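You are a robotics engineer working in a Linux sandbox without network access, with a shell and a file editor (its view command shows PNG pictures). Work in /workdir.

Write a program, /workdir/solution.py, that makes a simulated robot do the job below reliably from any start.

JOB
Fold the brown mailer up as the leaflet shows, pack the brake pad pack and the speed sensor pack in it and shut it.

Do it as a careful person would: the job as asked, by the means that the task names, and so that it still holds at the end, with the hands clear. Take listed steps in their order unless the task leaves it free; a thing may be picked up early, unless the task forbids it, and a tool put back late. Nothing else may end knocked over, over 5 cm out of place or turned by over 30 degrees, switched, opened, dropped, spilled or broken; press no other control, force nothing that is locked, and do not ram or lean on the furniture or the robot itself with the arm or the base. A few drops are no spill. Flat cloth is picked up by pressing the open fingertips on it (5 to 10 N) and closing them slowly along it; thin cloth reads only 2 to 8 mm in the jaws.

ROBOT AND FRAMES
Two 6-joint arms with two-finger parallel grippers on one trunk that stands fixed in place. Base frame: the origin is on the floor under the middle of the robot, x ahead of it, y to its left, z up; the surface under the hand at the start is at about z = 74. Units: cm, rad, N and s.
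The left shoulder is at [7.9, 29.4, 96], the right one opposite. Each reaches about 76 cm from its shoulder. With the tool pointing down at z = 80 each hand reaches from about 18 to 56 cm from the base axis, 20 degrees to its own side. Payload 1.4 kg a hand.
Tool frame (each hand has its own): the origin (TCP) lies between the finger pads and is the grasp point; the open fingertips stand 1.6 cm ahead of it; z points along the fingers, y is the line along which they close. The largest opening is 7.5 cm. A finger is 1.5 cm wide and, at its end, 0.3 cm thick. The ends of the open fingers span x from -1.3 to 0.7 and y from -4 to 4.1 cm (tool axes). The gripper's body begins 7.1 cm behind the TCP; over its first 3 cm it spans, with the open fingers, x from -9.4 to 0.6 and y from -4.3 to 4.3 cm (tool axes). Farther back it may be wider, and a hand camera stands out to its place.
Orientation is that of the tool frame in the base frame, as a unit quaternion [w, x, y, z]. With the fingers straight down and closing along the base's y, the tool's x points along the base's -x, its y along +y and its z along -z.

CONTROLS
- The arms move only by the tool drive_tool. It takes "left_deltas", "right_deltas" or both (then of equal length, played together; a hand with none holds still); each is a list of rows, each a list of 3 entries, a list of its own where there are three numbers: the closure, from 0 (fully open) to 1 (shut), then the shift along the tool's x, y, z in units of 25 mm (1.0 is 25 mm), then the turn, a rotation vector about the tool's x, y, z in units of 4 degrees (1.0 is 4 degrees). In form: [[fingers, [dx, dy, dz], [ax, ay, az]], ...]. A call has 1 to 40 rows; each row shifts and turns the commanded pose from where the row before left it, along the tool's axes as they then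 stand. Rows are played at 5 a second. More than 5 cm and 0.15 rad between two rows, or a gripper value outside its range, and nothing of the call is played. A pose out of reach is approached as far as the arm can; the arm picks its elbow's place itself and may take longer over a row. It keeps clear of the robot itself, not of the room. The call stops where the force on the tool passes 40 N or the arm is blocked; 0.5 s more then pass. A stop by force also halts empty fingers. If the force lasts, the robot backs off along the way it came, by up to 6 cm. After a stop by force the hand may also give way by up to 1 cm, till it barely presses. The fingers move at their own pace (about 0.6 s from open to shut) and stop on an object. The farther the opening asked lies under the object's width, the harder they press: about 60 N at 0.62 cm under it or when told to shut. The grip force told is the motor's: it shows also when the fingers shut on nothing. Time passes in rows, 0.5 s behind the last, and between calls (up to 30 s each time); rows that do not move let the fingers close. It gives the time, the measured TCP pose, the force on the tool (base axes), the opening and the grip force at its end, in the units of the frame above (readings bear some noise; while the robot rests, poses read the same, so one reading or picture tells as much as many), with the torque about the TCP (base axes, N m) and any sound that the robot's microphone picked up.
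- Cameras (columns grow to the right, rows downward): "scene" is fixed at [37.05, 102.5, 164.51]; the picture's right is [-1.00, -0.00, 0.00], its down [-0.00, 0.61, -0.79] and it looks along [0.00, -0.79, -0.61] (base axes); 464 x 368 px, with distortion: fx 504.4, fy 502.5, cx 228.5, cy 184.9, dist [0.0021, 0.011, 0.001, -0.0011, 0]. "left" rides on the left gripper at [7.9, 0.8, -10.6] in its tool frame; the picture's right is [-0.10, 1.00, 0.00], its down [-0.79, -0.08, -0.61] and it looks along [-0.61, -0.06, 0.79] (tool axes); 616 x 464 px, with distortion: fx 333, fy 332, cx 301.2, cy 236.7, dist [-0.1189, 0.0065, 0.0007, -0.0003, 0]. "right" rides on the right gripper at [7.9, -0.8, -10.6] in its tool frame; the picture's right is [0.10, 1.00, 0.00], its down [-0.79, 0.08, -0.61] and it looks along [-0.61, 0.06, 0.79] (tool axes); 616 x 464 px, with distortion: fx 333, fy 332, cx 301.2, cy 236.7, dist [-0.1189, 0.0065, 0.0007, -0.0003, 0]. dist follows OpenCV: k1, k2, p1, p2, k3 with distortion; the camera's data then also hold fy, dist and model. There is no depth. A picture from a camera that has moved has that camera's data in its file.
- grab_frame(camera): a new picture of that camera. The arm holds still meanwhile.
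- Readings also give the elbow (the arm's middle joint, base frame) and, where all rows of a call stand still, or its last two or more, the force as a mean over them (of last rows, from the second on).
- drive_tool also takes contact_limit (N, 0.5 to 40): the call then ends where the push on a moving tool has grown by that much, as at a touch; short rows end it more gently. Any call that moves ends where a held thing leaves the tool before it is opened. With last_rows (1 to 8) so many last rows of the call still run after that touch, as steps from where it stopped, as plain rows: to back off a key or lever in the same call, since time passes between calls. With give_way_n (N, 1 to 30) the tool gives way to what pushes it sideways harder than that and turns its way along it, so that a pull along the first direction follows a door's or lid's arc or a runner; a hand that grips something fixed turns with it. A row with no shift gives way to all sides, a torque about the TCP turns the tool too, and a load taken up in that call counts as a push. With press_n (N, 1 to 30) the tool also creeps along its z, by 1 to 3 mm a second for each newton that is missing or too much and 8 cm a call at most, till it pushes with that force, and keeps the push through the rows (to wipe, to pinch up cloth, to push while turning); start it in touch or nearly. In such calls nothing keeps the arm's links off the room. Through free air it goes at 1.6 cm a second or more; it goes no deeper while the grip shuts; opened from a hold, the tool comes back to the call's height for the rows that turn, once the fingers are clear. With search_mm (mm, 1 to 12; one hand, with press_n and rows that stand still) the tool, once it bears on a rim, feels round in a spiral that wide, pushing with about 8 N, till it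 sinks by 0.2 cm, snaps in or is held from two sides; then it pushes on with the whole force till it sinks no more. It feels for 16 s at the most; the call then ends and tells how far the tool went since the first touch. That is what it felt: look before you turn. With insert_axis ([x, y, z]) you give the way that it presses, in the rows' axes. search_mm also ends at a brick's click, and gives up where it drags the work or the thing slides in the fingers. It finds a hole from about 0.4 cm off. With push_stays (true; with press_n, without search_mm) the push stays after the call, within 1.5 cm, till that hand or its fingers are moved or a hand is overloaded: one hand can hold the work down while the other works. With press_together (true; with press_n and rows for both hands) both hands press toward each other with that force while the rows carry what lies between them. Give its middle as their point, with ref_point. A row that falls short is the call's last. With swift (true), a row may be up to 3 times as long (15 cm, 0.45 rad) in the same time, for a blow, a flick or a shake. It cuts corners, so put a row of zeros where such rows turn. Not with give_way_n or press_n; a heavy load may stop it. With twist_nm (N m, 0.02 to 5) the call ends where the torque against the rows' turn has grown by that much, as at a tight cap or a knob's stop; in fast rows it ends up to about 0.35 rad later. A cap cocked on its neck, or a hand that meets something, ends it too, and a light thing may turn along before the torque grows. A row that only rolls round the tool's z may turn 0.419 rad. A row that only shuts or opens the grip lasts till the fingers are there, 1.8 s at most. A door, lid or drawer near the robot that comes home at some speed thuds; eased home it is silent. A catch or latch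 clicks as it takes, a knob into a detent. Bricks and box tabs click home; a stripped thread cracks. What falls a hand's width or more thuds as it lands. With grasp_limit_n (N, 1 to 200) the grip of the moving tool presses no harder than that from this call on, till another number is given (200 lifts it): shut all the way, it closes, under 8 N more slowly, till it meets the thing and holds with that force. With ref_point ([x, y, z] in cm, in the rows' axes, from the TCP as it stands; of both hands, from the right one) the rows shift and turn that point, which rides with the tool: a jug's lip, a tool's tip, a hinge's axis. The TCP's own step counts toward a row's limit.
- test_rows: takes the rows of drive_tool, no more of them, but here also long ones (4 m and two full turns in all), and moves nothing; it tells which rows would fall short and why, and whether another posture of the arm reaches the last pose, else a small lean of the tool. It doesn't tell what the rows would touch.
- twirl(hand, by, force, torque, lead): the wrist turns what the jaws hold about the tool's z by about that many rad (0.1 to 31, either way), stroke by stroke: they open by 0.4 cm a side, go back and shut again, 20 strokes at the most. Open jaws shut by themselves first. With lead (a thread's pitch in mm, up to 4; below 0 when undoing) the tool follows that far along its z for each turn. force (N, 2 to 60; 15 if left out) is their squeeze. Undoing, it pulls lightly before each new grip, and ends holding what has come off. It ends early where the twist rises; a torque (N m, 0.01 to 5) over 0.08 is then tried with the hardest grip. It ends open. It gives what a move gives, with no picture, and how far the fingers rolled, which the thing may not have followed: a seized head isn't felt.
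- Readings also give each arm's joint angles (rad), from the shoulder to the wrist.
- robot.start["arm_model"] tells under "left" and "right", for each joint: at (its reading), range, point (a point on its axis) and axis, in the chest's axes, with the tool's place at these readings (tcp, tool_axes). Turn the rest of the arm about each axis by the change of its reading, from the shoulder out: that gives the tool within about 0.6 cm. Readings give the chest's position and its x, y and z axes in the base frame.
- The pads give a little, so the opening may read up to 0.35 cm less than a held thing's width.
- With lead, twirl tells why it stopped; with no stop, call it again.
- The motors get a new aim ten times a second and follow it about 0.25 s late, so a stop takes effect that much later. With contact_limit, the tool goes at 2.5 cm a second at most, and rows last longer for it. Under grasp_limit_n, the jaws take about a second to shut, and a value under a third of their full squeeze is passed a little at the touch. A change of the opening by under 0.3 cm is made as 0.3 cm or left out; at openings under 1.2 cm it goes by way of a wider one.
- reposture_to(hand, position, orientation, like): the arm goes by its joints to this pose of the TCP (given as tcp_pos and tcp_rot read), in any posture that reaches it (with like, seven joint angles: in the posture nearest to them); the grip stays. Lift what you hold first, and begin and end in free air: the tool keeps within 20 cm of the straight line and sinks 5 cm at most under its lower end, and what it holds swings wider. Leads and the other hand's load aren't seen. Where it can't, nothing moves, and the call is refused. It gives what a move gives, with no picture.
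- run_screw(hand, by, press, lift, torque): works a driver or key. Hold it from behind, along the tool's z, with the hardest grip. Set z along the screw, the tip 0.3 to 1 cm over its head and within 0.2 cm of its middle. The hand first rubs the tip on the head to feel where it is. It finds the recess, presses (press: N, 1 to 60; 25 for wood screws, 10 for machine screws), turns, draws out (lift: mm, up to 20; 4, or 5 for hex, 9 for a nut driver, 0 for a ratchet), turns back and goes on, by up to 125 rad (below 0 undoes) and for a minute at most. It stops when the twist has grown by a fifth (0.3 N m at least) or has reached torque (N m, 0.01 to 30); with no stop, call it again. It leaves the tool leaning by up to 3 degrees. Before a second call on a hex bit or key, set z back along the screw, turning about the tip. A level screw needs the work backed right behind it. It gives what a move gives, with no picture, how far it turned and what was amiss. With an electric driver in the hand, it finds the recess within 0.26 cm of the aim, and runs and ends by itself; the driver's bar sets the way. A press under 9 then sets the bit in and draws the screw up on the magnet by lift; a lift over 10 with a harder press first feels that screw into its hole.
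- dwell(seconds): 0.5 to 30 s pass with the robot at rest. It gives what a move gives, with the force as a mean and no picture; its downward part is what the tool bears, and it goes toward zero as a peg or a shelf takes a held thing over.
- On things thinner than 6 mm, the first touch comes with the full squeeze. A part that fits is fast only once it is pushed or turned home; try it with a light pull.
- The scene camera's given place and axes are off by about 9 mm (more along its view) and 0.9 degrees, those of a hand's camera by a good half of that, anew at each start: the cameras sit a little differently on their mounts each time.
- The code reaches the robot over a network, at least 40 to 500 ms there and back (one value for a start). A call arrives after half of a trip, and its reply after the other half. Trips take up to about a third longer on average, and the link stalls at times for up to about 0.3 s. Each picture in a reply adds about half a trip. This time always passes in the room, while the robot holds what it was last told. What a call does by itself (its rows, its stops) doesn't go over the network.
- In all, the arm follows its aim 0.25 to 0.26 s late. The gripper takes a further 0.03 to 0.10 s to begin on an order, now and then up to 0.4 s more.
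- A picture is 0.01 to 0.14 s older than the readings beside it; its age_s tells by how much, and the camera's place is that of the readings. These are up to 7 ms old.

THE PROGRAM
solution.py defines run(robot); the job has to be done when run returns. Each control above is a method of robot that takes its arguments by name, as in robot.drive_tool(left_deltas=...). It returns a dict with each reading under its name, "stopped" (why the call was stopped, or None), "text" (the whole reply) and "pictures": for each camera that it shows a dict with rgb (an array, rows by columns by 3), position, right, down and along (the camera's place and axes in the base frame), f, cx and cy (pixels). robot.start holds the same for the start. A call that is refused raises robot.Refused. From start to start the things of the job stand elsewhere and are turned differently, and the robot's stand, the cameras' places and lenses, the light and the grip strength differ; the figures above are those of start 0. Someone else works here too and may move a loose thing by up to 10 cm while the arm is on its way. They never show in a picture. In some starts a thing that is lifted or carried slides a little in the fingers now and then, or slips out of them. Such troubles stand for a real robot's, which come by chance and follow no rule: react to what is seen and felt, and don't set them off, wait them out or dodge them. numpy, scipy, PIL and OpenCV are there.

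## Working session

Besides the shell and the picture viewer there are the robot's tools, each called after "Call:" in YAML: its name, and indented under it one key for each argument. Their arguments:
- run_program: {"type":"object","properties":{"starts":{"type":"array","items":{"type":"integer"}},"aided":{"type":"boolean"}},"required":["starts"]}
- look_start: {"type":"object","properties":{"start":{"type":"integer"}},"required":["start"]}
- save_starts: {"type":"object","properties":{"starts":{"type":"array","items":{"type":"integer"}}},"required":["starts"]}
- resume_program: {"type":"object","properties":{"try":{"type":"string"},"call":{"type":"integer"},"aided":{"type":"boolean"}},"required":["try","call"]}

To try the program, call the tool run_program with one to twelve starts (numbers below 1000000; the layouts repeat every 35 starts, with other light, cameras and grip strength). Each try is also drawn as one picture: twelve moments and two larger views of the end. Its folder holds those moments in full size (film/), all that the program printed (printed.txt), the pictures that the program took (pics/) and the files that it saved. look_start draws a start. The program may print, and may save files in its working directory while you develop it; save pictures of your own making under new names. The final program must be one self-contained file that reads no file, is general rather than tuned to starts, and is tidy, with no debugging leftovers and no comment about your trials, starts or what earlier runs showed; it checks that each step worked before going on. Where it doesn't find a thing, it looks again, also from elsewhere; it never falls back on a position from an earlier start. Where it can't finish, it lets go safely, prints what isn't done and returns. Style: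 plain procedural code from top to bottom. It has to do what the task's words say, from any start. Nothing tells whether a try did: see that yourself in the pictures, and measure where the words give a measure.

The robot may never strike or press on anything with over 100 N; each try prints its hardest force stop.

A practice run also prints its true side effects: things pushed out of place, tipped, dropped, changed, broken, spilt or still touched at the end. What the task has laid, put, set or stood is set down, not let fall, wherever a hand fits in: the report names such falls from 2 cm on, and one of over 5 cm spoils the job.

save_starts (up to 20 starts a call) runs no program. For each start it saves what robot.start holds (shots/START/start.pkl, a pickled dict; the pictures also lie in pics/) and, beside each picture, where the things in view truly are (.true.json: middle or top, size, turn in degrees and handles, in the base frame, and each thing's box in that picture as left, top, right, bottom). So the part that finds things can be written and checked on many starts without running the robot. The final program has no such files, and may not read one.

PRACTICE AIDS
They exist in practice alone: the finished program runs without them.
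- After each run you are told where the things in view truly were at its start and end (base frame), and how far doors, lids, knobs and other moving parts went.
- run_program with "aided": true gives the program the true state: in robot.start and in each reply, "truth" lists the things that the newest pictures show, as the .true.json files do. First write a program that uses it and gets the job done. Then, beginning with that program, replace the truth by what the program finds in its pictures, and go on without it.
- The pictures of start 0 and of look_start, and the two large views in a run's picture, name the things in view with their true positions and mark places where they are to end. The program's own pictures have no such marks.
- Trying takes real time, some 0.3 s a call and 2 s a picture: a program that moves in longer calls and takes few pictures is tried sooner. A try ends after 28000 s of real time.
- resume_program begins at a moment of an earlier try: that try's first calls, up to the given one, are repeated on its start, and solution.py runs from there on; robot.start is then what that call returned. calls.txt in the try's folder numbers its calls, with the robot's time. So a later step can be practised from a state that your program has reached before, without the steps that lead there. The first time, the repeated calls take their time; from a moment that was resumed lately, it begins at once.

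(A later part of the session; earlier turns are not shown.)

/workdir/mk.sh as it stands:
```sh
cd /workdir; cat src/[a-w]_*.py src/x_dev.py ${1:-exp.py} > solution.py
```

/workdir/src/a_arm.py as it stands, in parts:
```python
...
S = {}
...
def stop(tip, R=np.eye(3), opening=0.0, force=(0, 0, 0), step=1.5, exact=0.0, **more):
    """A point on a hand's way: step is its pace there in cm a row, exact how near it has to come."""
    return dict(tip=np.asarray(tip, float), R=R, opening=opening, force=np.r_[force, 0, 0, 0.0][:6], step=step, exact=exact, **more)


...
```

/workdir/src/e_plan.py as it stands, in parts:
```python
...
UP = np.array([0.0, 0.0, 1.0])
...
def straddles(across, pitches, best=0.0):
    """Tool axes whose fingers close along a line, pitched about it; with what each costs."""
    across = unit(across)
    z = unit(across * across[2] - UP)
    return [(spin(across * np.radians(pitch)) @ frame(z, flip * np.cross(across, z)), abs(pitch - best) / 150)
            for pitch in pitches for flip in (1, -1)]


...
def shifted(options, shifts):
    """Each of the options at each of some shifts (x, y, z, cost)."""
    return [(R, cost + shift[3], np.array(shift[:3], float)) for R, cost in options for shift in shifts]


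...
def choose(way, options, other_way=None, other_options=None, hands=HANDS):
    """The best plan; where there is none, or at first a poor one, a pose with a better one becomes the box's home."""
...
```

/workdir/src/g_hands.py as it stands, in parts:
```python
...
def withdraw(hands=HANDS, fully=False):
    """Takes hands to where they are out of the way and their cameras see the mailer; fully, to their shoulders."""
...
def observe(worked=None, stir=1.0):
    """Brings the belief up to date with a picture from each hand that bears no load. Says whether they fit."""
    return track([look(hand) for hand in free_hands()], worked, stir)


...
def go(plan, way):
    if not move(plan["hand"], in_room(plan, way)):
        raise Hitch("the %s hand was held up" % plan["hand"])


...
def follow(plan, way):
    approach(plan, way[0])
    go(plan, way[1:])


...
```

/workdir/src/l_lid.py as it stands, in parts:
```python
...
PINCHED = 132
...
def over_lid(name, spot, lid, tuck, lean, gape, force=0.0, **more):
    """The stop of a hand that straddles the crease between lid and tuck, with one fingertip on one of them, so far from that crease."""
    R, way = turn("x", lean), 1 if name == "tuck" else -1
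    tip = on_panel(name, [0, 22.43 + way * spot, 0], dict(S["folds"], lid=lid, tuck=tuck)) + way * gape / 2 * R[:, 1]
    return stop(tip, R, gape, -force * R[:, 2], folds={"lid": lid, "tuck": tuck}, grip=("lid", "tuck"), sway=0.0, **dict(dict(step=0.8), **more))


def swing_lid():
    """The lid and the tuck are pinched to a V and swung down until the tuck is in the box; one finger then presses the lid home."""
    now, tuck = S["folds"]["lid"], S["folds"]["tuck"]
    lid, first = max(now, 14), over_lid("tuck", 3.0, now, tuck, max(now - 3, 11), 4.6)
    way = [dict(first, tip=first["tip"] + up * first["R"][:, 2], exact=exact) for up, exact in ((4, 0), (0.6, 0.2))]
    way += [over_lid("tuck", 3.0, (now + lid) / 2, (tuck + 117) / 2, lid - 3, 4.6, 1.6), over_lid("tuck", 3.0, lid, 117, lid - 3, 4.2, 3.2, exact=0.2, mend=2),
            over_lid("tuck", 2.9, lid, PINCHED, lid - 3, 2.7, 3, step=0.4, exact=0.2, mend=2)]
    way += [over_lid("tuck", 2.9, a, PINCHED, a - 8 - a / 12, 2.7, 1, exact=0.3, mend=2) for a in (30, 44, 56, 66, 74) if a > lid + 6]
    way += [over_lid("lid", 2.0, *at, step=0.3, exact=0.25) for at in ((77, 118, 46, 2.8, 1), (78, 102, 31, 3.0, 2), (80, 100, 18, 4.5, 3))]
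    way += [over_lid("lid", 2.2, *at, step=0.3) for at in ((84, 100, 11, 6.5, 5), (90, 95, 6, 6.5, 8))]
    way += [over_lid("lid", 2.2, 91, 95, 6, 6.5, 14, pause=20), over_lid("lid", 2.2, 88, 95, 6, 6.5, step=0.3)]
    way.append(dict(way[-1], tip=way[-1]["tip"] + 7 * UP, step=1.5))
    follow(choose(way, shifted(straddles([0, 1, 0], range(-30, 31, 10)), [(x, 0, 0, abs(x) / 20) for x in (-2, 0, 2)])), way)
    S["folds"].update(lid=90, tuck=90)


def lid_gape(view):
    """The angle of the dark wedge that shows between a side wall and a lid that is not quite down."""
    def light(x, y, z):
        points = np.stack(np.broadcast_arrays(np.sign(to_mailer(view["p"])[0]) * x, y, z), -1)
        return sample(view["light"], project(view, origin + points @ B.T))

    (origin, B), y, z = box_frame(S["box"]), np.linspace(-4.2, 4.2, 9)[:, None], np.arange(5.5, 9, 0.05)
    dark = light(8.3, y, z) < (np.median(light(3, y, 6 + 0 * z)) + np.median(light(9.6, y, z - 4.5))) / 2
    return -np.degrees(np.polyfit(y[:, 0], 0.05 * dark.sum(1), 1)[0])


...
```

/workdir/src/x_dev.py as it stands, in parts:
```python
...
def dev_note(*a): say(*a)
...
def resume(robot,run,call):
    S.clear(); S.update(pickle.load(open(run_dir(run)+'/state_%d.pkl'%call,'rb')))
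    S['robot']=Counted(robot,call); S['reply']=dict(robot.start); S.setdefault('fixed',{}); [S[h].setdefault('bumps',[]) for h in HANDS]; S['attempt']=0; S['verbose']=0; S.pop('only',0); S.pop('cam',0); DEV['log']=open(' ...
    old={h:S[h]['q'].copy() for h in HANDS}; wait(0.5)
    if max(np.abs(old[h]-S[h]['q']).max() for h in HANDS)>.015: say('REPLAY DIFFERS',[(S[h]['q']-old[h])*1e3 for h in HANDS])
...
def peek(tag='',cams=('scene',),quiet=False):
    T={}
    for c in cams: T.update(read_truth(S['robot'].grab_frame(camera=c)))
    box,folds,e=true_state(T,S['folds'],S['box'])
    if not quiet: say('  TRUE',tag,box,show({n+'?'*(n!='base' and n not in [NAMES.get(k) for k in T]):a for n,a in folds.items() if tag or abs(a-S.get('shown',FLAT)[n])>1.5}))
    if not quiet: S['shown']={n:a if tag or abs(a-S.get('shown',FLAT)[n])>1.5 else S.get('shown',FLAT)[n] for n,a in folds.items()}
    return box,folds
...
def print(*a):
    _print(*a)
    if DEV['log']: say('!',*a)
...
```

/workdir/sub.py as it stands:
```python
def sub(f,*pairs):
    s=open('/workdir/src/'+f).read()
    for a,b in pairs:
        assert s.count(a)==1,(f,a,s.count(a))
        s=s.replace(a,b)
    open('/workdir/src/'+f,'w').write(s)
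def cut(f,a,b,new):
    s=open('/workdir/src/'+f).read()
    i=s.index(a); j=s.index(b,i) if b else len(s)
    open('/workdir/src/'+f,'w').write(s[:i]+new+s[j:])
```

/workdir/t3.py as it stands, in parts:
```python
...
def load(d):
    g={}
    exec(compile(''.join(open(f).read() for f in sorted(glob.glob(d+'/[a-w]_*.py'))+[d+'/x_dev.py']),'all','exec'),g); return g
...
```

```bash
cd /workdir && cat > t9.py <<'E'
import sys,glob,pickle,numpy as np
np.set_printoptions(precision=0,suppress=True,linewidth=220)
d=glob.glob('/workdir/runs/%s*'%sys.argv[1])[0]; a,b=int(sys.argv[2]),int(sys.argv[3]); h=sys.argv[4]
f=open(d+'/trace.pkl','rb'); last=None
while True:
    try: r=pickle.load(f)
    except EOFError: break
    if a<=r['n']<=b:
        print(r['n'],np.round(r[h]['tip']*10),'q',r[h]['q']*1e3,'dq',(r[h]['q']-last[h]['q'])*1e3,'pull',(r[h]['aim']-r[h]['q'])*1e3)
    last=r
E
python3 t9.py 166_start64 676 684 right;python3 t9.py 166_start64 709 718 right; echo; python3 t9.py 166_start64 751 757 left; sed -n 1,140p src/e_plan.py
```

```text
676 [-12.  54. 222.] q [ 747.  810.  688. 1285.   30.  846.] dq [ 1213.   447. -1141.   -45. -1002.  1911.] pull [  1.   5.  -7.  16. -20.  18.]
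679 [  5.  46. 195.] q [ 728.  757.  873. 1210.   44.  852.] dq [-19. -53. 185. -75.  14.   6.] pull [ -5. -33.  16. -61.  15.  21.]
680 [ -0.  52. 197.] q [ 728.  754.  883. 1169.   39.  855.] dq [  0.  -3.  10. -41.  -5.   3.] pull [ -5.  29.   9. -57. -15.  18.]
681 [  2.  50. 196.] q [ 728.  768.  859. 1201.   37.  855.] dq [  0.  14. -24.  32.  -2.   0.] pull [ -5.  24.   1. -10. -18.  18.]
682 [  4.  49. 194.] q [ 728.  768.  860. 1208.   35.  855.] dq [ 0.  0.  1.  7. -2.  0.] pull [ -5. -34.  26. -43. -16.  18.]
683 [  4.  49. 194.] q [ 728.  766.  864. 1203.   35.  855.] dq [ 0. -2.  4. -5.  0.  0.] pull [ -5. -40.  38. -73. -16.  18.]
684 [  7.  21. 154.] q [ 770.  641. 1234.  960.   25.  801.] dq [  42. -125.  370. -243.  -10.  -54.] pull [  6.  -2.  12. -46. -20. -12.]
709 [ -0. -27.  93.] q [1101.  450. 2203. -286. -611.  796.] dq [ -9. -32.   6.   5.  42.   4.] pull [ -9.   8.   9. -47.  29.  25.]
710 [  5. -37.  82.] q [1164.  525. 2283. -497. -756.  820.] dq [  63.   75.   80. -211. -145.   24.] pull [ -3.  71.   1. -89. -20.  44.]
711 [  5. -32.  78.] q [1159.  572. 2286. -583. -783.  855.] dq [ -5.  47.   3. -86. -27.  35.] pull [-11.  72. -31. -69.   7.  34.]
712 [  4. -31.  78.] q [1157.  574. 2267. -545. -778.  859.] dq [ -2.   2. -19.  38.   5.   4.] pull [-16.  70. -28.   1.  42.  30.]
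713 [  4. -32.  74.] q [1157.  574. 2276. -553. -766.  840.] dq [  0.   0.   9.  -8.  12. -19.] pull [-20.  70.   5. -25.  58. -10.]
714 [  4. -32.  74.] q [1154.  574. 2278. -562. -759.  838.] dq [-3.  0.  2. -9.  7. -2.] pull [-22.  70. -23. -26.  68.  -8.]
715 [  4. -39.  87.] q [1107.  438. 2173. -154. -583.  702.] dq [ -47. -136. -105.  408.  176. -136.] pull [-11.  14. -23.  -0.  51. -14.]
716 [  7. -40.  85.] q [1016.  426. 2004.  185. -342.  656.] dq [ -91.  -12. -169.  339.  241.  -46.] pull [ -7.  62. -13.  -4.  51. -11.]
717 [  7. -44.  82.] q [ 949.  471. 1855.  408. -160.  654.] dq [ -67.   45. -149.  223.  182.   -2.] pull [ -5.  61. -11.  17.  68.  15.]
718 [  9. -40.  71.] q [ 890.  557. 1724.  548.  -33.  695.] dq [ -59.   86. -131.  140.  127.   41.] pull [ -3. 121.  36.  22. 118.  -3.]

751 [ -0. -25.  91.] q [ -965.   445.  2417.  -559.  -136. -1635.] dq [ 2.  0.  3.  3.  0. -1.] pull [15. 28. 18. 62.  9. 16.]
752 [ -1. -30.  85.] q [ -962.   445.  2419.  -531.  -135. -1635.] dq [ 3.  0.  2. 28.  1.  0.] pull [12. 28. 16. 58.  8. 16.]
753 [  0. -31.  78.] q [ -958.   560.  2508.  -874.  -156. -1621.] dq [   4.  115.   89. -343.  -21.   14.] pull [  5.  36.  12. -46. -26.  18.]
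754 [ -1. -27.  87.] q [ -974.   422.  2370.  -414.  -122. -1670.] dq [ -16. -138. -138.  460.   34.  -49.] pull [ -6. -13.  -8.  54.  18. -12.]
755 [ -1. -30.  82.] q [ -990.   426.  2121.    98.   -79. -1691.] dq [ -16.    4. -249.  512.   43.  -21.] pull [ -7.  30. -10.  60.  14.  -9.]
756 [ -0. -38.  76.] q [-1002.   508.  1887.   473.   -44. -1681.] dq [ -12.   82. -234.  375.   35.   10.] pull [-6. 34. -8. 66. 11. 21.]
757 [  1. -48.  60.] q [-1014.   642.  1670.   761.   -14. -1679.] dq [ -12.  134. -217.  288.   30.    2.] pull [ -5.  91.  33.   4. -36.  16.]


# ---------------------------------------------------------------- choosing how the hands stand

UP = np.array([0.0, 0.0, 1.0])
CHEST = np.array([14.6, 40, 85.3])
FINGERS = 2 * len(FINGER)
TIPS = np.r_[np.tile(FINGER[:, 2] > -0.5, 2), np.zeros(len(BODY) + 11, bool)]
HULL = np.array([[0, 3.3, -0.4, 3.5], [0, -3.3, -0.4, 3.5], [-4.3, 0, -7.3, 8.5], [8.7, 0, -12.1, 3.5]])
SWAYING = ("lid", "tuck", "wing+", "wing-")
COARSE = np.r_[np.tile((FINGER[:, 2] > 1.2) | (FINGER[:, 2] < -2.5), 2), np.ones(len(BODY) + 11, bool)]


def to_room(point):
    origin, B = box_frame(S["box"])
    return origin + B @ np.asarray(point, float)


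def to_mailer(points, box=None):
    origin, B = box_frame(S["box"] if box is None else box)
    return (points - origin) @ B


def pokes(toward, spread, tilts, best, step=30):
    """Tool axes that point down and, tilted, toward a heading or beside it, at any roll; with what each costs."""
    options = []
    for tilt in tilts:
        for aside in spread if tilt else [0]:
            R = turn("z", np.degrees(np.arctan2(toward[1], toward[0])) + aside) @ turn("y", -tilt) @ DOWN
            options += [(R @ turn("z", roll), abs(tilt - best) / 150 + abs(aside) / 300) for roll in range(0, 360, step)]
    return options


def straddles(across, pitches, best=0.0):
    """Tool axes whose fingers close along a line, pitched about it; with what each costs."""
    across = unit(across)
    z = unit(across * across[2] - UP)
    return [(spin(across * np.radians(pitch)) @ frame(z, flip * np.cross(across, z)), abs(pitch - best) / 150)
            for pitch in pitches for flip in (1, -1)]


def clearance(centres, radii, at):
    """How clear an arm's balls are, at a stop, of the card, the table and the packs: 1 is ample, 0 touches.

    The fingertips may touch the panels that the stop names under touch, the whole fingers those under grip.
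    """
    local, folds = to_mailer(centres, at.get("box")), dict(S["folds"], **at.get("folds", {}))
    finger = np.arange(len(radii)) < FINGERS
    ample, gap = np.where(finger, 0.5, 1.3), np.full(local.shape[:-1], 99.0)
    for name, near in gaps_to_card(local, folds):
        if name in at.get("clasp", ()):
            continue
        if name in at.get("grip", ()):
            near = near + 99 * finger
        elif name in at.get("touch", ()):
            near = near + 99 * TIPS + 0.4 * finger
        elif name in SWAYING:
            near = near - at.get("sway", 0.1) * np.maximum(local[..., 2] - 3, 0)
        gap = np.minimum(gap, near)
    gap = np.min([gap, np.where(TIPS, 99, centres[..., 2] - TABLE), gap_to_things(centres)], 0)
    for name, pack in S["packs"].items():
        if name not in at.get("grip", ()):
            near = (centres - pack["at"]) @ turn("z", pack["yaw"]) - [0, 0, pack["size"][2] / 2]
            gap = np.minimum(gap, np.linalg.norm(np.maximum(np.abs(near) - pack["size"] / 2, 0), axis=-1) - 0.5)
    return ((gap - radii) / ample).min(-1)


def gap_to_chest(points):
    return np.linalg.norm(np.maximum(np.abs(points) - CHEST, 0), axis=-1)


def gap_to_body(hand, q):
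    """How far the hull that the robot keeps round a hand is from its chest and shoulders."""
    p, R = forward(hand, q)
    centres = np.abs(p[..., None, :] + HULL[:, :3] @ np.swapaxes(R, -1, -2))
    shoulder = np.linalg.norm(np.maximum(np.abs(centres - [6.8, 30, 92]) - [0, 0, 5], 0), axis=-1) - 3.7
    return (np.minimum(gap_to_chest(centres), shoulder) - HULL[:, 3]).min(-1)


def gap_between(a, a_radii, b, b_radii):
    a, b = a[..., COARSE, :], b[..., COARSE, :]
    squares = (a ** 2).sum(-1)[..., :, None] + (b ** 2).sum(-1)[..., None, :] - 2 * a @ np.swapaxes(b, -1, -2)
    return (np.sqrt(np.maximum(squares, 0)) - a_radii[COARSE, None] - b_radii[COARSE]).min((-1, -2))


def rate(hand, way, options, keep):
    """The best of the options (axes, cost, shift) for a hand to go a way: (score, axes, shift, balls at each stop)."""
    axes, costs = np.array([o[0] for o in options]), np.array([o[1] for o in options])
    shifts = np.array([o[2] if len(o) > 2 else np.zeros(3) for o in options])
    costs = costs + 0.25 * (S["attempt"] > 0) * np.random.default_rng(S["attempt"]).random(len(costs))
    poses, score = [], np.ones(len(options))
    for s in way:
        origin, B = box_frame(s.get("box", S["box"]))
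        R = B @ s["R"] @ axes
        p = origin + (s["tip"] + shifts @ s["R"].T) @ B.T - TIP * R[..., 2]
        poses.append((p, R))
        q, room = joints_for(hand, p, R)
        room = np.minimum(room, 1.5 * room_outside(hand, q))
        aim = q + effort(hand, q, (s["force"].reshape(2, 3) @ B.T).ravel())
        lead = np.linalg.norm(forward(hand, aim)[0] - p, axis=1)
        score = np.min([score, (room - 0.01) / 0.15, (14 - lead) / 1.5, (gap_to_body(hand, np.stack([q, aim])).min(0) - 1) / 2.5], 0)
    alive, balls = np.nonzero(score > 0)[0], []
    if not len(alive):
        return []
    for s, (p, R) in zip(way, poses):
        balls.append(arm_balls(hand, inverse(hand, p[alive], R[alive])[0], s["opening"]))
        score[alive] = np.minimum(score[alive], clearance(*balls[-1], s))
    centres = np.stack([b[0] for b in balls], 1).astype(np.float32)
    order = [k for k in np.argsort(costs[alive] - score[alive])[:keep] if score[alive[k]] > 0]
    return [dict(hand=hand, score=score[alive[k]], cost=costs[alive[k]], axes=axes[alive[k]], shift=shifts[alive[k]], balls=centres[k],
                 radii=balls[0][1]) for k in order]


def grips(inward, pitches, best=0.0):
    """Tool axes, in a flat panel's frame, that take it by its faces; with what each costs."""
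    z = np.r_[inward, 0.0]
    return [(turn("z", p) @ frame(z, flip * np.cross(UP, z)), abs(p - best) / 150) for p in pitches for flip in (1, -1)]


def shifted(options, shifts):
    """Each of the options at each of some shifts (x, y, z, cost)."""
    return [(R, cost + shift[3], np.array(shift[:3], float)) for R, cost in options for shift in shifts]


def holding_way(way):
    return [stop([0, 0, 0.3], force=-20 * UP, folds=s.get("folds", {}), touch=s.get("under", ("base", "outer+", "outer-"))) for s in way]


def holds(spots, tilts=(0, 15, 28, 40, 50)):
    """Ways to press a closed hand on any of some spots (x, y, z, cost)."""
    return shifted([(R, np.arccos(-R[2, 2]) / 4) for R, _ in pokes([1, 0], range(0, 360, 30), tilts, 0)[::2]], spots)


def standing(hand, q=None):
    """An arm where it is, or at a posture, in the form of a rated option."""
    q = S[hand]["q"] if q is None else q
    centres, radii = arm_balls(hand, q + deflection(q, S[hand]["errors"]), S[hand]["opening"])
    return dict(hand=hand, score=1.0, cost=0.0, balls=centres[None], radii=radii)
```

```bash
cd /workdir && cat > exp.py <<'E'
def run(robot):
    resume(robot,'166_start64',675)
    S.update(verbose=2,cam=('right','left','scene'))
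    swing_lid(); peek('end',('left','right','scene')); withdraw(); peek('end',('left','right','scene'))
E
sh mk.sh
```

```text
(no output)
```

Call:
resume_program:
  try: "166_start64"
  call: 675
  aided: true

```text
start 64: the program ran to its end; ended at 1522 s after 108 calls; force stops 0; side effects: none; picture: runs/167_start64/film.png
truly, at the start (base frame, cm): brown mailer middle [39.9, 13.7, 74.1], turned -169.0 degrees; brake pad pack middle [44.4, 36.4, 74.8], turned -109.0 degrees; brown mailer inside top [40.0, 13.3, 74.3], turned -169.0 degrees; speed sensor pack middle [37.7, -23.9, 74.8], turned 37.0 degrees; brown mailer right lid wing middle [32.9, -4.9, 74.1], turned to 0.0 degrees (shut 90.0, open 0.0); brown mailer right back ear middle [30.2, 3.3, 74.1], turned to 0.0 degrees (shut 90.0, open 0.0); brown mailer lid middle [43.0, -2.9, 74.1], turned to -0.0 degrees (shut 90.0, open 0.0); brown mailer tuck flap middle [44.5, -10.8, 74.1], turned to -0.0 degrees (shut 90.0, open 0.0); brown mailer right wall top middle [24.7, 10.9, 74.1], turned to -0.0 degrees (shut 90.0, open 0.0); brown mailer right inner wall middle [21.5, 10.3, 74.1], turned to -0.0 degrees (shut 90.0, open 0.0); brown mailer right outer wall middle [27.8, 11.5, 74.1], turned to -0.0 degrees (shut 90.0, open 0.0); brown mailer back wall middle [41.5, 5.3, 74.1], turned to -0.0 degrees (shut 90.0, open 0.0); brown mailer left lid wing middle [53.2, -1.1, 74.1], turned to 0.0 degrees (shut 90.0, open 0.0); brown mailer right front ear middle [27.0, 19.9, 74.1], turned to -0.0 degrees (shut 90.0, open 0.0); brown mailer left back ear middle [52.7, 7.6, 74.1], turned to 0.0 degrees (shut 90.0, open 0.0); brown mailer front wall middle [38.3, 22.1, 74.1],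 turned to 0.0 degrees (shut 90.0, open 0.0)
truly, at the end (base frame, cm): brown mailer middle [38.3, -0.2, 74.1], turned -89.0 degrees; brown mailer right wall top middle [38.4, -9.2, 80.0], turned to 82.1 degrees (shut 90.0, open 0.0); brown mailer left wall top middle [38.1, 8.8, 80.0], turned to 81.2 degrees (shut 90.0, open 0.0); brown mailer right lid wing middle [38.0, -8.3, 78.9], turned to 93.8 degrees (shut 90.0, open 0.0); brown mailer left lid wing middle [37.8, 7.9, 78.9], turned to 92.5 degrees (shut 90.0, open 0.0); brown mailer right outer wall middle [38.4, -9.5, 77.1], turned to 89.6 degrees (shut 90.0, open 0.0); brown mailer left outer wall middle [38.1, 9.2, 77.1], turned to 89.6 degrees (shut 90.0, open 0.0); brown mailer lid middle [38.4, -0.2, 81.0], turned to 77.8 degrees (shut 90.0, open 0.0); brown mailer tuck flap middle [33.0, -0.3, 79.5], turned to 99.3 degrees (shut 90.0, open 0.0); brown mailer back wall middle [43.8, -0.1, 77.1], turned to 91.2 degrees (shut 90.0, open 0.0); brown mailer front wall middle [32.6, -0.3, 77.0], turned to 89.3 degrees (shut 90.0, open 0.0)
truly, parts that move: brown mailer right lid wing turns from 90 (shut) to 0 (open) degrees: 0 at the start, 0 to 165.4 on the way, 93.8 at the end; brown mailer right back ear turns from 90 (shut) to 0 (open) degrees: 0 at the start, -0.2 to 154.3 on the way, 89.5 at the end; brown mailer lid turns from 90 (shut) to 0 (open) degrees: -0 at the start, -3.3 to 91.2 on the way, 77.8 at the end; brown mailer tuck flap turns from 90 (shut) to 0 (open) degrees: -0 at the start, -1.1 to 152.6 on the way, 99.3 at the end; brown mailer right wall top turns from 90 (shut) to 0 (open) degrees: -0 at the start, -1.2 to 99.2 on the way, 82.1 at the end; brown mailer right inner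 wall turns from 90 (shut) to 0 (open) degrees: -0 at the start, -0 to 109.2 on the way, 97.1 at the end; brown mailer right outer wall turns from 90 (shut) to 0 (open) degrees: -0 at the start, -1.7 to 90.5 on the way, 89.6 at the end; brown mailer back wall turns from 90 (shut) to 0 (open) degrees: -0 at the start, -0 to 136.9 on the way, 91.2 at the end
```

```bash
cd /workdir; grep -v "before settle" runs/167_start64/log.txt | cut -c1-200; ls runs/167_start64/pics | wc -l
```

```text
t1395 plan right 0.36 [0. 0. 0.] tilt10 az180 
t1403  obs679 lr 0.94  [ 40.5  -0.1 -90. ] err[ 0.2 -0.7 -0.8] wing-=87/93 
t1411 [ 0.   5.3 19.4] r tip [ 0.3  5.2 19.1] F [-11.2  12.8   4.2] op 4.6 0.0
t1411   TRUE  [ 40.2   0.6 -89.2] front?=90 back=90 tuck=67 fe+?=90 be+=90 wing+=94 outer+=90 top+=82 inner+=97 fe-?=90 be-=90 wing-=93 outer-=90 top-=81 inner-=98
t1414 [ 0.   3.7 17.1] r tip [ 0.4  3.5 17.5] F [-7.7 10.5  4.6] op 4.6 0.0
t1414   TRUE  [ 40.3   0.6 -89.4] lid=6 tuck=87
t1421 [ 0.   2.8 15.2] r tip [-0.1  3.  15.1] F [ 9.7 -9.6 -0.4] op 4.3 0.0
t1421   TRUE  [ 40.4   0.8 -89.4] tuck=118
t1425 [-0.   2.6 14.6] r tip [-0.2  2.7 14.6] F [-2.5  1.8  6.5] op 2.74 1.4
t1425   TRUE  [ 40.5   0.7 -89.4] lid=10 tuck=130
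t1432 [-0.   0.5 13.2] r tip [-0.   0.6 13.3] F [ 3.9 -0.3  6.8] op 2.58 3.6
t1432   TRUE  [ 39.6   0.2 -89.4] back=91 lid=19 tuck=140
t1438 [-0.  -1.1 11.7] r tip [ 0.  -1.  11.9] F [ 7.8 -6.9  2.3] op 2.57 2.0
t1438   TRUE  [ 38.4  -0.  -88.8] lid=28 tuck=150
t1445 [ 0.  -2.2 10.2] r tip [ 0.  -2.1 10.3] F [ 6.4 -5.8  3.2] op 2.58 2.1
t1445   TRUE  [ 38.3  -0.1 -88.9] lid=42 tuck=151
t1452 [-0.  -2.8  8.7] r tip [-0.2 -2.7  9. ] F [-1.4 -0.4  5.2] op 2.58 3.0
t1452   TRUE  [ 38.5  -0.2 -89. ] lid=54
t1458 [-0.  -3.1  7.5] r tip [-0.  -3.1  7.7] F [ 5.2 -4.3  6.5] op 2.58 2.8
t1458   TRUE  [ 38.5  -0.2 -89. ] lid=66
t1462 [-0.  -4.   7.2] r tip [ 0.  -3.3  8.7] F [-0.2  0.7 -3.8] op 2.69 3.2
t1462   TRUE  [ 38.3  -0.2 -89. ] lid=60 tuck=146
t1467 [ 0.  -4.3  7.2] r tip [ 0.1 -4.   8.4] F [ 6.7 -6.   3.8] op 2.83 2.9
t1467   TRUE  [ 38.2  -0.1 -89.2] lid=63 tuck=140
t1473 [ 0.  -5.3  7. ] r tip [ 0.1 -5.3  7. ] F [-0.8  0.7  6.5] op 4.51 1.8
t1473   TRUE  [ 38.3  -0.1 -89.3] lid=75 tuck=106
t1476 [ 0.  -6.2  6.4] r tip [ 0.  -5.8  6.6] F [ 5.  -4.7  2.8] op 6.56 0.7
t1476   TRUE  [ 38.3  -0.2 -89.4] lid=78 tuck=100
t1480 [ 0.  -6.3  5.8] r tip [ 0.2 -6.   5.5] F [ 4.3 -6.   3.5] op 6.56 0.7
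t1480   TRUE  [ 38.3  -0.1 -89.4] lid=91 tuck=93
t1504 [ 0.  -6.3  5.7] r tip [ 0.3 -6.1  5.3] F [ 2.9 -1.5  8. ] op 6.56 0.6
t1504   TRUE  [ 38.3  -0.2 -89.4] 
t1507 [-0.  -6.3  6.1] r tip [ 0.2 -6.5  6.7] F [ 1.1  0.6 -4.9] op 6.54 0.1
t1507   TRUE  [ 38.3  -0.2 -89.1] lid=82 tuck=96
t1510 [-0.  -6.3 13.1] r tip [-0.1 -6.1 13.6] F [ 0.2 -0.1 -4.7] op 6.54 0.1
t1510   TRUE  [ 38.3  -0.2 -89. ] lid=78 tuck=99 wing+?=92
t1510   TRUE end [ 38.3  -0.2 -89. ] front=89 back=91 lid=78 tuck=99 fe+?=90 be+?=90 wing+?=92 outer+?=90 top+=82 inner+?=98 fe-?=90 be-?=90 wing-=92 outer-=90 top-=81 inner-=98
t1521   TRUE end [ 38.3  -0.2 -89.1] front=89 back=91 lid=78 tuck=99 fe+?=90 be+?=90 wing+=94 outer+=90 top+=82 inner+?=98 fe-?=90 be-?=90 wing-=92 outer-=90 top-=81 inner-=98
120
```

```bash
cd /workdir && cat > t9.py <<'E'
import glob,re
for d in sorted(glob.glob('runs/144_*')+glob.glob('runs/159_*')+glob.glob('runs/163_*')+glob.glob('runs/166_*')):
    try: L=open(d+'/log.txt').read().split('\n')
    except: continue
    k=[i for i,l in enumerate(L) if 'MARK fold_lid' in l]
    if not k: continue
    L=L[k[0]:]; m=[i for i,l in enumerate(L) if 'MARK shut the lid' in l]
    if not m: continue
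    obs=[l for l in L[:m[0]] if ' obs' in l]; pl=[l for l in L[:m[0]] if 'plan' in l]
    g=lambda l:[float(x) for x in re.search(r'\[(.*?)\]',l)[1].split()]
    a,b=g(obs[-2]),g(obs[-1])
    print(d[5:].replace('_start',':'),pl[-1].split('plan')[1][:6],'slide %.1f %.1f %.0f'%tuple(y-x for x,y in zip(a,b)),obs[-1].split(']')[-1][:26],[l.split('gapes')[1] for l in L[m[0]:] if 'gapes' in l])
E
python3 t9.py
```

```text
144:1025  left  slide -0.3 0.4 3    []
144:1026  left  slide -0.8 0.3 0  wing-=88/91 lid=85/86  []
144:1027  right slide -1.0 -0.1 -1  top+=82/86 wing-=89/93 in []
144:1029  left  slide 0.0 0.2 1  wing-=88/92  []
144:1030  right slide -0.8 0.1 0  lid=84/91  []
144:1031  left  slide -1.4 0.2 0    []
144:1032  right slide 0.1 -0.5 -1  wing+=87/93 wing-=88/92 l []
144:1033  right slide -0.2 -0.3 -0  wing-=86/90 wing+=85/90 l []
144:1034  left  slide -1.5 0.4 0  wing-=88/94 wing+=88/93 l []
144:1042  right slide -0.4 0.2 -5  wing+=86/92 lid=92/91  []
159:47  right slide -0.5 -0.5 -1  wing-=88/92  [' [-2.8 -2.4]']
159:49  left  slide -1.6 0.4 1  wing-=86/91 wing+=87/91  [' [11.6 11.2]', ' [-2.1 -2.2]']
159:50  right slide 0.1 -0.4 0  lid=92/91  [' [-2.8 -3.7]']
159:51  left  slide -0.5 0.4 -1  lid=85/91  [' [-3.8 -2.5]']
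159:52  right slide 0.1 -0.2 -1  wing-=85/91 lid=85/90 tuc [' [-0.8 -0.9]']
159:53  right slide -0.7 -0.6 -1  wing-=86/91 wing+=84/93  [' [2.8 2.7]', ' [-0.8  2.7]', ' [-0.9  0.3]']
159:54  left  slide 0.4 0.5 1  wing-=88/92  [' [-1.4 -0.9]']
159:55  left  slide -0.1 0.5 1  lid=85/90  [' [-3.1 -0.6]']
159:56  left  slide -0.9 0.5 1  wing-=85/91  [' [3.1 3.4]', ' [-0.5  0.5]']
159:57  right slide -0.6 0.0 0  lid=92/90 tuck=91/89  [' [-3.6]']
159:58  right slide 0.0 -0.3 -1  lid=90/90  [' [-0.4 -0.4]']
163:131  left  slide 0.3 0.3 -0  tuck=83/88 lid=87/91  [' [-2.7]']
163:173  left  slide -0.2 -0.2 2  lid=85/91 tuck=85/89  [' [-1.5 -2.1]']
163:43  right slide 0.0 -0.3 -3  wing+=86/92  [' [0.8 2.7]', ' [-2.  -2.4]']
163:59  left  slide -1.3 0.3 0  lid=84/91  [' [-3.1  0.3]']
163:60  left  slide -1.2 0.2 0  wing-=89/92 lid=84/90  [' [-1.5 -1. ]']
163:62  right slide -0.2 -0.5 -2  lid=91/88 tuck=91/92  [' [1.5 1.2]', ' [-2.7 -3.7]']
163:63  left  slide -1.6 0.2 1  wing-=86/92  [' [-3.7 -1.5]']
163:66  left  slide -0.9 0.2 0  lid=85/90  [' [-3.  -1.7]']
163:76  left  slide -1.0 0.5 1  wing-=86/92  [' [1.7 2.2]', ' [-2.3  0. ]']
166:118  left  slide -0.6 0.3 -1  tuck=85/93 lid=86/86  [' [1.8]', ' [-3.2]']
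166:166  left  slide -0.8 0.4 0  wing-=89/93 lid=86/90 tuc [' [-0.  -0.2]']
166:183  left  slide -0.3 0.3 1  wing-=87/93  [' [2.9 5. ]', ' [-2.3  1.4]']
166:64  right slide -7.4 -10.2 -67  lid=27/27 tuck=88/88 wing [' []', ' []', ' []', ' []', ' []']
166:65  right slide -0.7 -0.5 -1  wing+=88/92 lid=85/88  [' [0.8 0.3]', ' [-2.7  1.4]']
166:67  right slide -0.6 -0.3 -1  wing-=88/93  [' [-3.3 -3.2]']
166:69  right slide -0.8 -0.6 -2  wing-=86/92 lid=85/87 tuc [' [1.6 0.9]', ' [-3.4  3.5]']
166:70  right slide -0.4 -0.4 -0  wing-=89/93 lid=85/91  [' [-2.5 -3.1]']
166:71  left  slide -0.7 0.5 1  wing-=88/93 lid=84/91 tuc [' [-3.4 -3.5]']
166:78  right slide 0.5 -0.6 -1  top+=82/86 wing+=87/91 in [' [-2.1  3.5]', ' [-3.5  5.2]', ' [-3.6  0.5]']
```

```bash
cd /workdir && grep -n "^def " src/f_cam.py src/e_plan.py src/k_fold.py src/j_place.py src/i_packs.py src/h_find.py | cut -c1-120; sed -n '/^def track/,$p' src/f_cam.py; sed -n '/^def in_room/,/^def /p;/^def choose/,/^def /p' src/e_plan.py
```

```text
src/f_cam.py:9:def project(view, points):
src/f_cam.py:21:def rays_through(view, uv):
src/f_cam.py:28:def on_level(view, pixels, height):
src/f_cam.py:34:def sample(image, uv, outside=0.0):
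src/f_cam.py:41:def mount(hand, errors):
src/f_cam.py:48:def camera_pose(view, errors):
src/f_cam.py:54:def arms_in(view):
src/f_cam.py:75:def layered(picture):
src/f_cam.py:86:def paints_in(light, yellow, red):
src/f_cam.py:90:def scene_view():
src/f_cam.py:95:def view_of(hand, picture):
src/f_cam.py:105:def developed(view):
src/f_cam.py:121:def look(hand):
src/f_cam.py:134:def bounds_table():
src/f_cam.py:158:def placed(box, folds):
src/f_cam.py:165:def first_hits(eye, rays, R, t):
src/f_cam.py:176:def seen_edges(view, R, t):
src/f_cam.py:199:def find_edges(view, edges, span):
src/f_cam.py:214:def likeness(views, box, folds, fine=True):
src/f_cam.py:226:def belief():
src/f_cam.py:230:def believe(x, spread):
src/f_cam.py:236:def slopes(view, errors, edges, box, R, t):
src/f_cam.py:249:def fit(views, start, spread):
src/f_cam.py:287:def loosened(stir, worked=()):
src/f_cam.py:297:def fix(angles):
src/f_cam.py:306:def variants(folds, creases, angles):
src/f_cam.py:312:def searched(views, x, shapes):
src/f_cam.py:326:def track(views, worked=None, stir=1.0):
src/f_cam.py:349:def fit_fingers(hand, views):
src/e_plan.py:14:def to_room(point):
src/e_plan.py:19:def to_mailer(points, box=None):
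src/e_plan.py:24:def pokes(toward, spread, tilts, best, step=30):
src/e_plan.py:34:def straddles(across, pitches, best=0.0):
src/e_plan.py:42:def clearance(centres, radii, at):
src/e_plan.py:68:def gap_to_chest(points):
src/e_plan.py:72:def gap_to_body(hand, q):
src/e_plan.py:80:def gap_between(a, a_radii, b, b_radii):
src/e_plan.py:86:def rate(hand, way, options, keep):
src/e_plan.py:114:def grips(inward, pitches, best=0.0):
src/e_plan.py:120:def shifted(options, shifts):
src/e_plan.py:125:def holding_way(way):
src/e_plan.py:129:def holds(spots, tilts=(0, 15, 28, 40, 50)):
src/e_plan.py:134:def standing(hand, q=None):
src/e_plan.py:141:def gap_to_other(plan):
src/e_plan.py:146:def best_plan(way, options, other_way=None, other_options=None, hands=HANDS):
src/e_plan.py:165:def homes_round(steps, reach):
src/e_plan.py:173:def choose(way, options, other_way=None, other_options=None, hands=HANDS):
src/e_plan.py:191:def in_room(plan, way):
src/e_plan.py:200:def free_route(hand, end, opening):
src/e_plan.py:232:def travel(hand, goal):
src/e_plan.py:253:def reaches(hand, goal):
src/e_plan.py:262:def get_to(hand, goal):
src/k_fold.py:9:def front_lift_way():
src/k_fold.py:27:def on_front(base, back, front, down=0.0, ahead=0.0, inward=0.0):
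src/k_fold.py:33:def walls_way(raised):
src/k_fold.py:49:def plan_walls():
src/k_fold.py:59:def raise_walls():
src/k_fold.py:90:def over_front(front, height, **more):
src/k_fold.py:94:def gripping_front(height=0.0):
src/k_fold.py:99:def carry_box(goal):
src/k_fold.py:120:def pushing(name, spot, angle, force=0.0, **more):
src/k_fold.py:126:def overbend_front(side):
src/k_fold.py:149:def hold_stop(front=UPRIGHT, down=12.0, **more):
src/k_fold.py:153:def release():
src/k_fold.py:163:def while_held(way, options, side):
src/k_fold.py:180:def fold_ear(name):
src/k_fold.py:199:def flap_stop(side, x, z, tilt, opening, angles, push=(0, 0), **more):
src/k_fold.py:210:def raise_side(side):
src/k_fold.py:228:def on_ear(side, back, out=0.0, down=0.0, **more):
src/k_fold.py:234:def on_wall(side, out=0.0, down=0.0, **more):
src/k_fold.py:239:def rolled(side):
src/k_fold.py:243:def squeezing(side, z, opening, down=0.0):
src/k_fold.py:247:def leading(side, angle, opening, push=0.0):
src/k_fold.py:255:def seat_tabs(plan, side):
src/k_fold.py:264:def astride_wall():
src/k_fold.py:268:def steady_across(side, way, options):
src/k_fold.py:284:def roll_side(side):
src/j_place.py:5:def corners_of(box, folds):
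src/j_place.py:10:def cleared(box):
src/j_place.py:21:def change_to(goal):
src/j_place.py:25:def near_to(goal, slack):
src/j_place.py:29:def passage(change, count, pivot=(0, 0, 0)):
src/j_place.py:40:def room_for_walls(box):
src/j_place.py:52:def choose_places():
src/j_place.py:79:def plan_drag(poses):
src/j_place.py:92:def drag_blank(goal):
src/i_packs.py:5:def at_pack(x, y, yaw, height, **more):
src/i_packs.py:10:def pose_in_mailer(pack):
src/i_packs.py:14:def find_pack(name):
src/i_packs.py:22:def taking_way(name, pose, height):
src/i_packs.py:30:def putting_way(name, pose, floor, height):
src/i_packs.py:38:def between(a, b):
src/i_packs.py:43:def plan_carry(name, goals, height, least=0.15):
src/i_packs.py:56:def carry_pack(name, plan, half, goal, height):
src/i_packs.py:92:def sliding_way(name, toward, aside=0.0):
src/i_packs.py:101:def from_shoulder(places):
src/i_packs.py:106:def draw_nearer(name):
src/i_packs.py:119:def in_the_way(places):
src/i_packs.py:124:def park(name):
src/i_packs.py:145:def in_box(name):
src/i_packs.py:149:def stowed(name):
src/i_packs.py:154:def push_back(name):
src/i_packs.py:164:def put_in(name, side):
src/h_find.py:5:def from_above(views):
src/h_find.py:16:def feel_way(hand, postures):
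src/h_find.py:28:def swing_in(hand):
src/h_find.py:36:def look_round(headings):
src/h_find.py:63:def find_blank(views):
src/h_find.py:78:def map_table(views):
src/h_find.py:90:def sight_pack(name, view, floor=TABLE, held=False):
src/h_find.py:119:def note_pack(name, views):
src/h_find.py:128:def patches(name, view):
src/h_find.py:135:def seek_pack(name, views):
src/h_find.py:156:def survey():
def track(views, worked=None, stir=1.0):
    """Updates the belief from some pictures; each crease that was worked is sought among some angles. Says whether they fit."""
    worked = {creases: angles for creases, angles in (worked or {}).items() if creases not in S["fixed"]}
    shapes = variants(S["folds"], *next(iter(worked.items()), ((), ())))
    for sought in [[], shapes[:1]] + [shapes[::len(shapes) // 8 + 1]] * (len(views) > 2):
        start = searched(views, belief(), sought) if sought else belief()
        spread = loosened(2.0 if sought else stir, worked)
        x, after, share = fit(views, start, spread)
        if any(len(angles) for angles in worked.values()):
            folds = dict(zip(PANELS, x[FOLDS]))
            for creases, angles in worked.items():
                folds = max(variants(folds, creases, angles), key=lambda trial: likeness(views, x[:3], trial))
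            x, after, share = fit(views, np.r_[x[:3], list(folds.values()), start[FOLDS.stop:]], spread)
        dev_share(share)
        if share > 0.6:
            believe(x, after)
            return True
    return False


FINGER_ENDS = np.array([[0.45, -3.9, TIP], [0.45, 3.9, TIP]])


def fit_fingers(hand, views):
    """Corrects the camera's place on a hand by where the open fingers end in its pictures, in which only they stay dark."""
    def ends_at(errors):
        return project(dict(views[0], **dict(zip("pR", mount(hand, errors)))), FINGER_ENDS).ravel()

    gray, ends = np.exp(np.percentile([view["light"] for view in views], 90, axis=0)).astype(np.float32), []
    for u, v in ends_at(ERROR_MEAN).reshape(2, 2).astype(int):
        patch = cv2.resize(gray[v - 55:v + 75, u - 55:u + 55], None, fx=4, fy=4)
        ground, finger = np.percentile(patch, [70, 4])
        mask = cv2.morphologyEx((patch < finger + 0.45 * (ground - finger)).astype(np.uint8), cv2.MORPH_OPEN, np.ones((9, 9)))
        _, labels, stats, _ = cv2.connectedComponentsWithStats(mask)
        rows, columns = np.nonzero(labels == 1 + stats[1:, 4].argmax())
        ends += [u - 55.5 + (columns[rows < rows.min() + 10].mean() + 0.5) / 4, v - 55.5 + rows.min() / 4]
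    errors, spread, J = S[hand]["errors"], S["spread"], np.zeros((4, len(S["spread"])))
    J[:, ERRORS[hand]] = np.array([ends_at(errors + 1e-4 * e) - ends_at(errors) for e in np.eye(len(errors))]).T / 1e-4
    gain = spread @ J.T @ np.linalg.inv(J @ spread @ J.T + 0.6 ** 2 * np.eye(4))
    believe(belief() + gain @ (ends - ends_at(errors)), spread - gain @ J @ spread)
def choose(way, options, other_way=None, other_options=None, hands=HANDS):
    """The best plan; where there is none, or at first a poor one, a pose with a better one becomes the box's home."""
    plan, kept = best_plan(way, options, other_way, other_options, hands), S["home"]
    best = plan["score"] + 0.1 if plan else 0.0
    if not plan or plan["score"] < 0.2 and S["attempt"] < 2:
        for steps, reach, enough in (([2, 3, 8], (1, 2, 1), 0.5), ([3.5, 4, 11], (3, 5, 6), 0.3), ([1.5, 2, 4], (1, 1, 1), 0.6)):
            for home in homes_round(steps, reach):
                there = [stops and [dict(s, box=home) for s in stops] for stops in (way, other_way)]
                other = best < enough and best_plan(there[0], options, there[1], other_options, hands)
                if other and other["score"] > best + 0.05:
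                    S["home"], best = home, other["score"]
        dev_note("home", S["home"], best)
    if not plan or S["home"] is not kept:
        raise Hitch("the hands need more room for this")
    dev_plan(plan)
    return plan


def in_room(plan, way):
def in_room(plan, way):
    """A way in the mailer's frame, as the chosen hand goes it."""
    stops = []
    for s in way:
        origin, B = box_frame(s.get("box", S["box"]))
        stops.append(dict(s, tip=origin + B @ (s["tip"] + s["R"] @ plan["shift"]), R=B @ s["R"] @ plan["axes"], force=(s["force"].reshape(2, 3) @ B.T).ravel()))
    return stops


def free_route(hand, end, opening):
```

```bash
cd /workdir && sed -n '/^def best_plan/,/^def homes_round/p' src/e_plan.py; sed -n '/^def loosened/,/^def fix/p' src/f_cam.py; sed -n '/^def astride_wall/,/^def roll_side/p' src/k_fold.py
```

```text
def best_plan(way, options, other_way=None, other_options=None, hands=HANDS):
    """Which hand goes a way and how, and how the other goes its own (without one, it stays where it is); or None."""
    best, plan = -9.0, None
    for hand in hands:
        firsts = rate(hand, way, options, 40)
        seconds = rate(OTHER[hand], other_way, other_options, 250) if firsts and other_way else [standing(OTHER[hand])]
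        count = min(len(way), len(other_way or way))
        for first in firsts if seconds else []:
            if first["score"] - first["cost"] <= best:
                break
            apart = gap_between(first["balls"][:count], first["radii"], np.array([s["balls"][:count] for s in seconds]), first["radii"]).min(1)
            score = np.minimum(np.minimum([s["score"] for s in seconds], (apart - 2.5) / 3.5), first["score"])
            total = np.where(score > 0, score - first["cost"] - [s["cost"] for s in seconds], -9)
            if total.max() > best:
                k = total.argmax()
                best, plan = total[k], dict(first, score=score[k], other=seconds[k])
    return plan


def homes_round(steps, reach):
def loosened(stir, worked=()):
    """The belief's spread after the mailer may have been stirred, and some creases have been worked."""
    bends = [0.05 if name in S["fixed"] else 0.2 if name == "base" else stir * min(0.4 + S["folds"][name] / 8, 3) for name in PANELS]
    spread = S["spread"] + np.diag(np.r_[stir * np.array([0.7, 0.7, 2.5]), bends, DRIFT, DRIFT] ** 2)
    for creases in worked:
        together = 10.0 * np.isin(list(PANELS), creases)
        spread[FOLDS, FOLDS] += np.outer(together, together)
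    return spread


def fix(angles):
def astride_wall():
    return shifted(straddles([1, 0, 0], range(-45, 46, 5), 40), [(0, y, 0, (0.5 - y) / 15) for y in (0.5, 0, -1)])


def steady_across(side, way, options):
    """Plans a way at one side wall while the other hand holds the box by the far side, and has it take that hold."""
    back = S["folds"]["back"]
    if rolled(-side):
        reach = [on_wall(-side, 6, opening=4), on_wall(-side, opening=4, exact=0.15), on_wall(-side, rows=4, pause=0.2)]
        held, choices = [on_wall(-side, down=14)] * 2, astride_wall()
    else:
        reach = [on_ear(-side, back, 5.5, opening=3), on_ear(-side, back, opening=3, exact=0.15), on_ear(-side, back, rows=4, pause=0.2)]
        held = [on_ear(-side, angle, down=down) for angle, down in ((back, 6), (max(back, 79), 12), (87, 12))]
        choices = shifted(grips([0, -1], [side * p for p in range(25, 61, 5)], side * 30), [(0, 0, 0, 0)])
    plan = choose([dict(s, folds=dict(s["folds"], back=max(back, 88))) for s in way], options, held[-1:] * len(way) + reach, choices)
    follow(plan["other"], reach + held[:-1])
    S["folds"].update(held[-2].get("folds", {}))
    return plan, held[-1:]


def roll_side(side):
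```

```bash
cd /workdir && python3 - <<'E'
exec(open('/workdir/sub.py').read())
s=open('src/l_lid.py').read()
a=s.index('def swing_lid():'); b=s.index('def lid_gape')
new='''def back_up(way, options):
    """Plans a way while the other hand stands behind the box, so that this cannot slide back, and has it take its stand."""
    stand = [stop([0, 10, 9], opening=5), stop([0, 7.4, 3], opening=5, exact=0.25), stop([0, 6.5, 3], opening=5, step=0.4, touch=("back", "lid"))]
    plan = choose(way, options, stand[-1:] * len(way) + stand, straddles([1, 0, 0], range(-40, 41, 10)))
    follow(plan["other"], stand)
    return plan


def follow_slide():
    """Looks how far the box has slid along under the swinging lid."""
    box, folds = S["box"].copy(), dict(S["folds"])
    observe({("lid", "tuck"): [(lid, tuck) for lid in range(20, 81, 6) for tuck in (120, 135, 150)], "lid": (), "tuck": ()})
    dev_note("slid", S["box"] - box)
    if np.abs((S["box"] - box) * [1, 1, 0.4]).max() > 3.5:
        S["box"] = box
    S["folds"] = folds


def swing_lid():
    """The lid and the tuck are pinched to a V and swung down until the tuck is in the box; one finger then presses the lid home."""
    now, tuck = S["folds"]["lid"], S["folds"]["tuck"]
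    lid, first = max(now, 14), over_lid("tuck", 3.0, now, tuck, max(now - 3, 11), 4.6)
    pinch = [dict(first, tip=first["tip"] + up * first["R"][:, 2], exact=exact) for up, exact in ((4, 0), (0.6, 0.2))]
    pinch += [over_lid("tuck", 3.0, (now + lid) / 2, (tuck + 117) / 2, lid - 3, 4.6, 1.6),
              over_lid("tuck", 3.0, lid, 117, lid - 3, 4.2, 3.2, exact=0.2, mend=2),
              over_lid("tuck", 2.9, lid, PINCHED, lid - 3, 2.7, 3, step=0.4, exact=0.2, mend=2)]
    swing = [over_lid("tuck", 2.9, a, PINCHED, a - 8 - a / 12, 2.7, 1, exact=0.3, mend=2) for a in (30, 44, 56, 66, 74) if a > min(lid + 6, 70)]
    tuck_in = [over_lid("lid", 2.0, *at, step=0.3, exact=0.25, mend=2.5) for at in ((77, 118, 46, 2.8, 1), (78, 102, 31, 3.0, 2), (80, 100, 18, 4.5, 3))]
    home = [over_lid("lid", 2.2, *at, step=0.3) for at in ((84, 100, 11, 6.5, 5), (90, 95, 6, 6.5, 8))]
    home += [over_lid("lid", 2.2, 91, 95, 6, 6.5, 14, pause=20), over_lid("lid", 2.2, 88, 95, 6, 6.5, step=0.3)]
    home.append(dict(home[-1], tip=home[-1]["tip"] + 12 * UP, step=1.5))
    way, options = pinch + swing + tuck_in + home, shifted(straddles([0, 1, 0], range(-30, 31, 10)), [(x, 0, 0, abs(x) / 20) for x in (-2, 0, 2)])
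    plan = back_up(way, options) if now > 20 else choose(way, options)
    follow(plan, pinch + swing[:-2])
    for goal in swing[-2:]:
        follow_slide()
        go(plan, [goal])
    go(plan, tuck_in + home)
    S["folds"].update(lid=90, tuck=90)


'''
open('src/l_lid.py','w').write(s[:a]+new+s[b:])
E
cat > exp.py <<'E'
def run(robot):
    resume(robot,'166_start64',675)
    S.update(verbose=2,cam=('scene',))
    swing_lid(); peek('end',('left','right','scene')); withdraw(); peek('end',('left','right','scene'))
E
sh mk.sh
```

```text
(no output)
```

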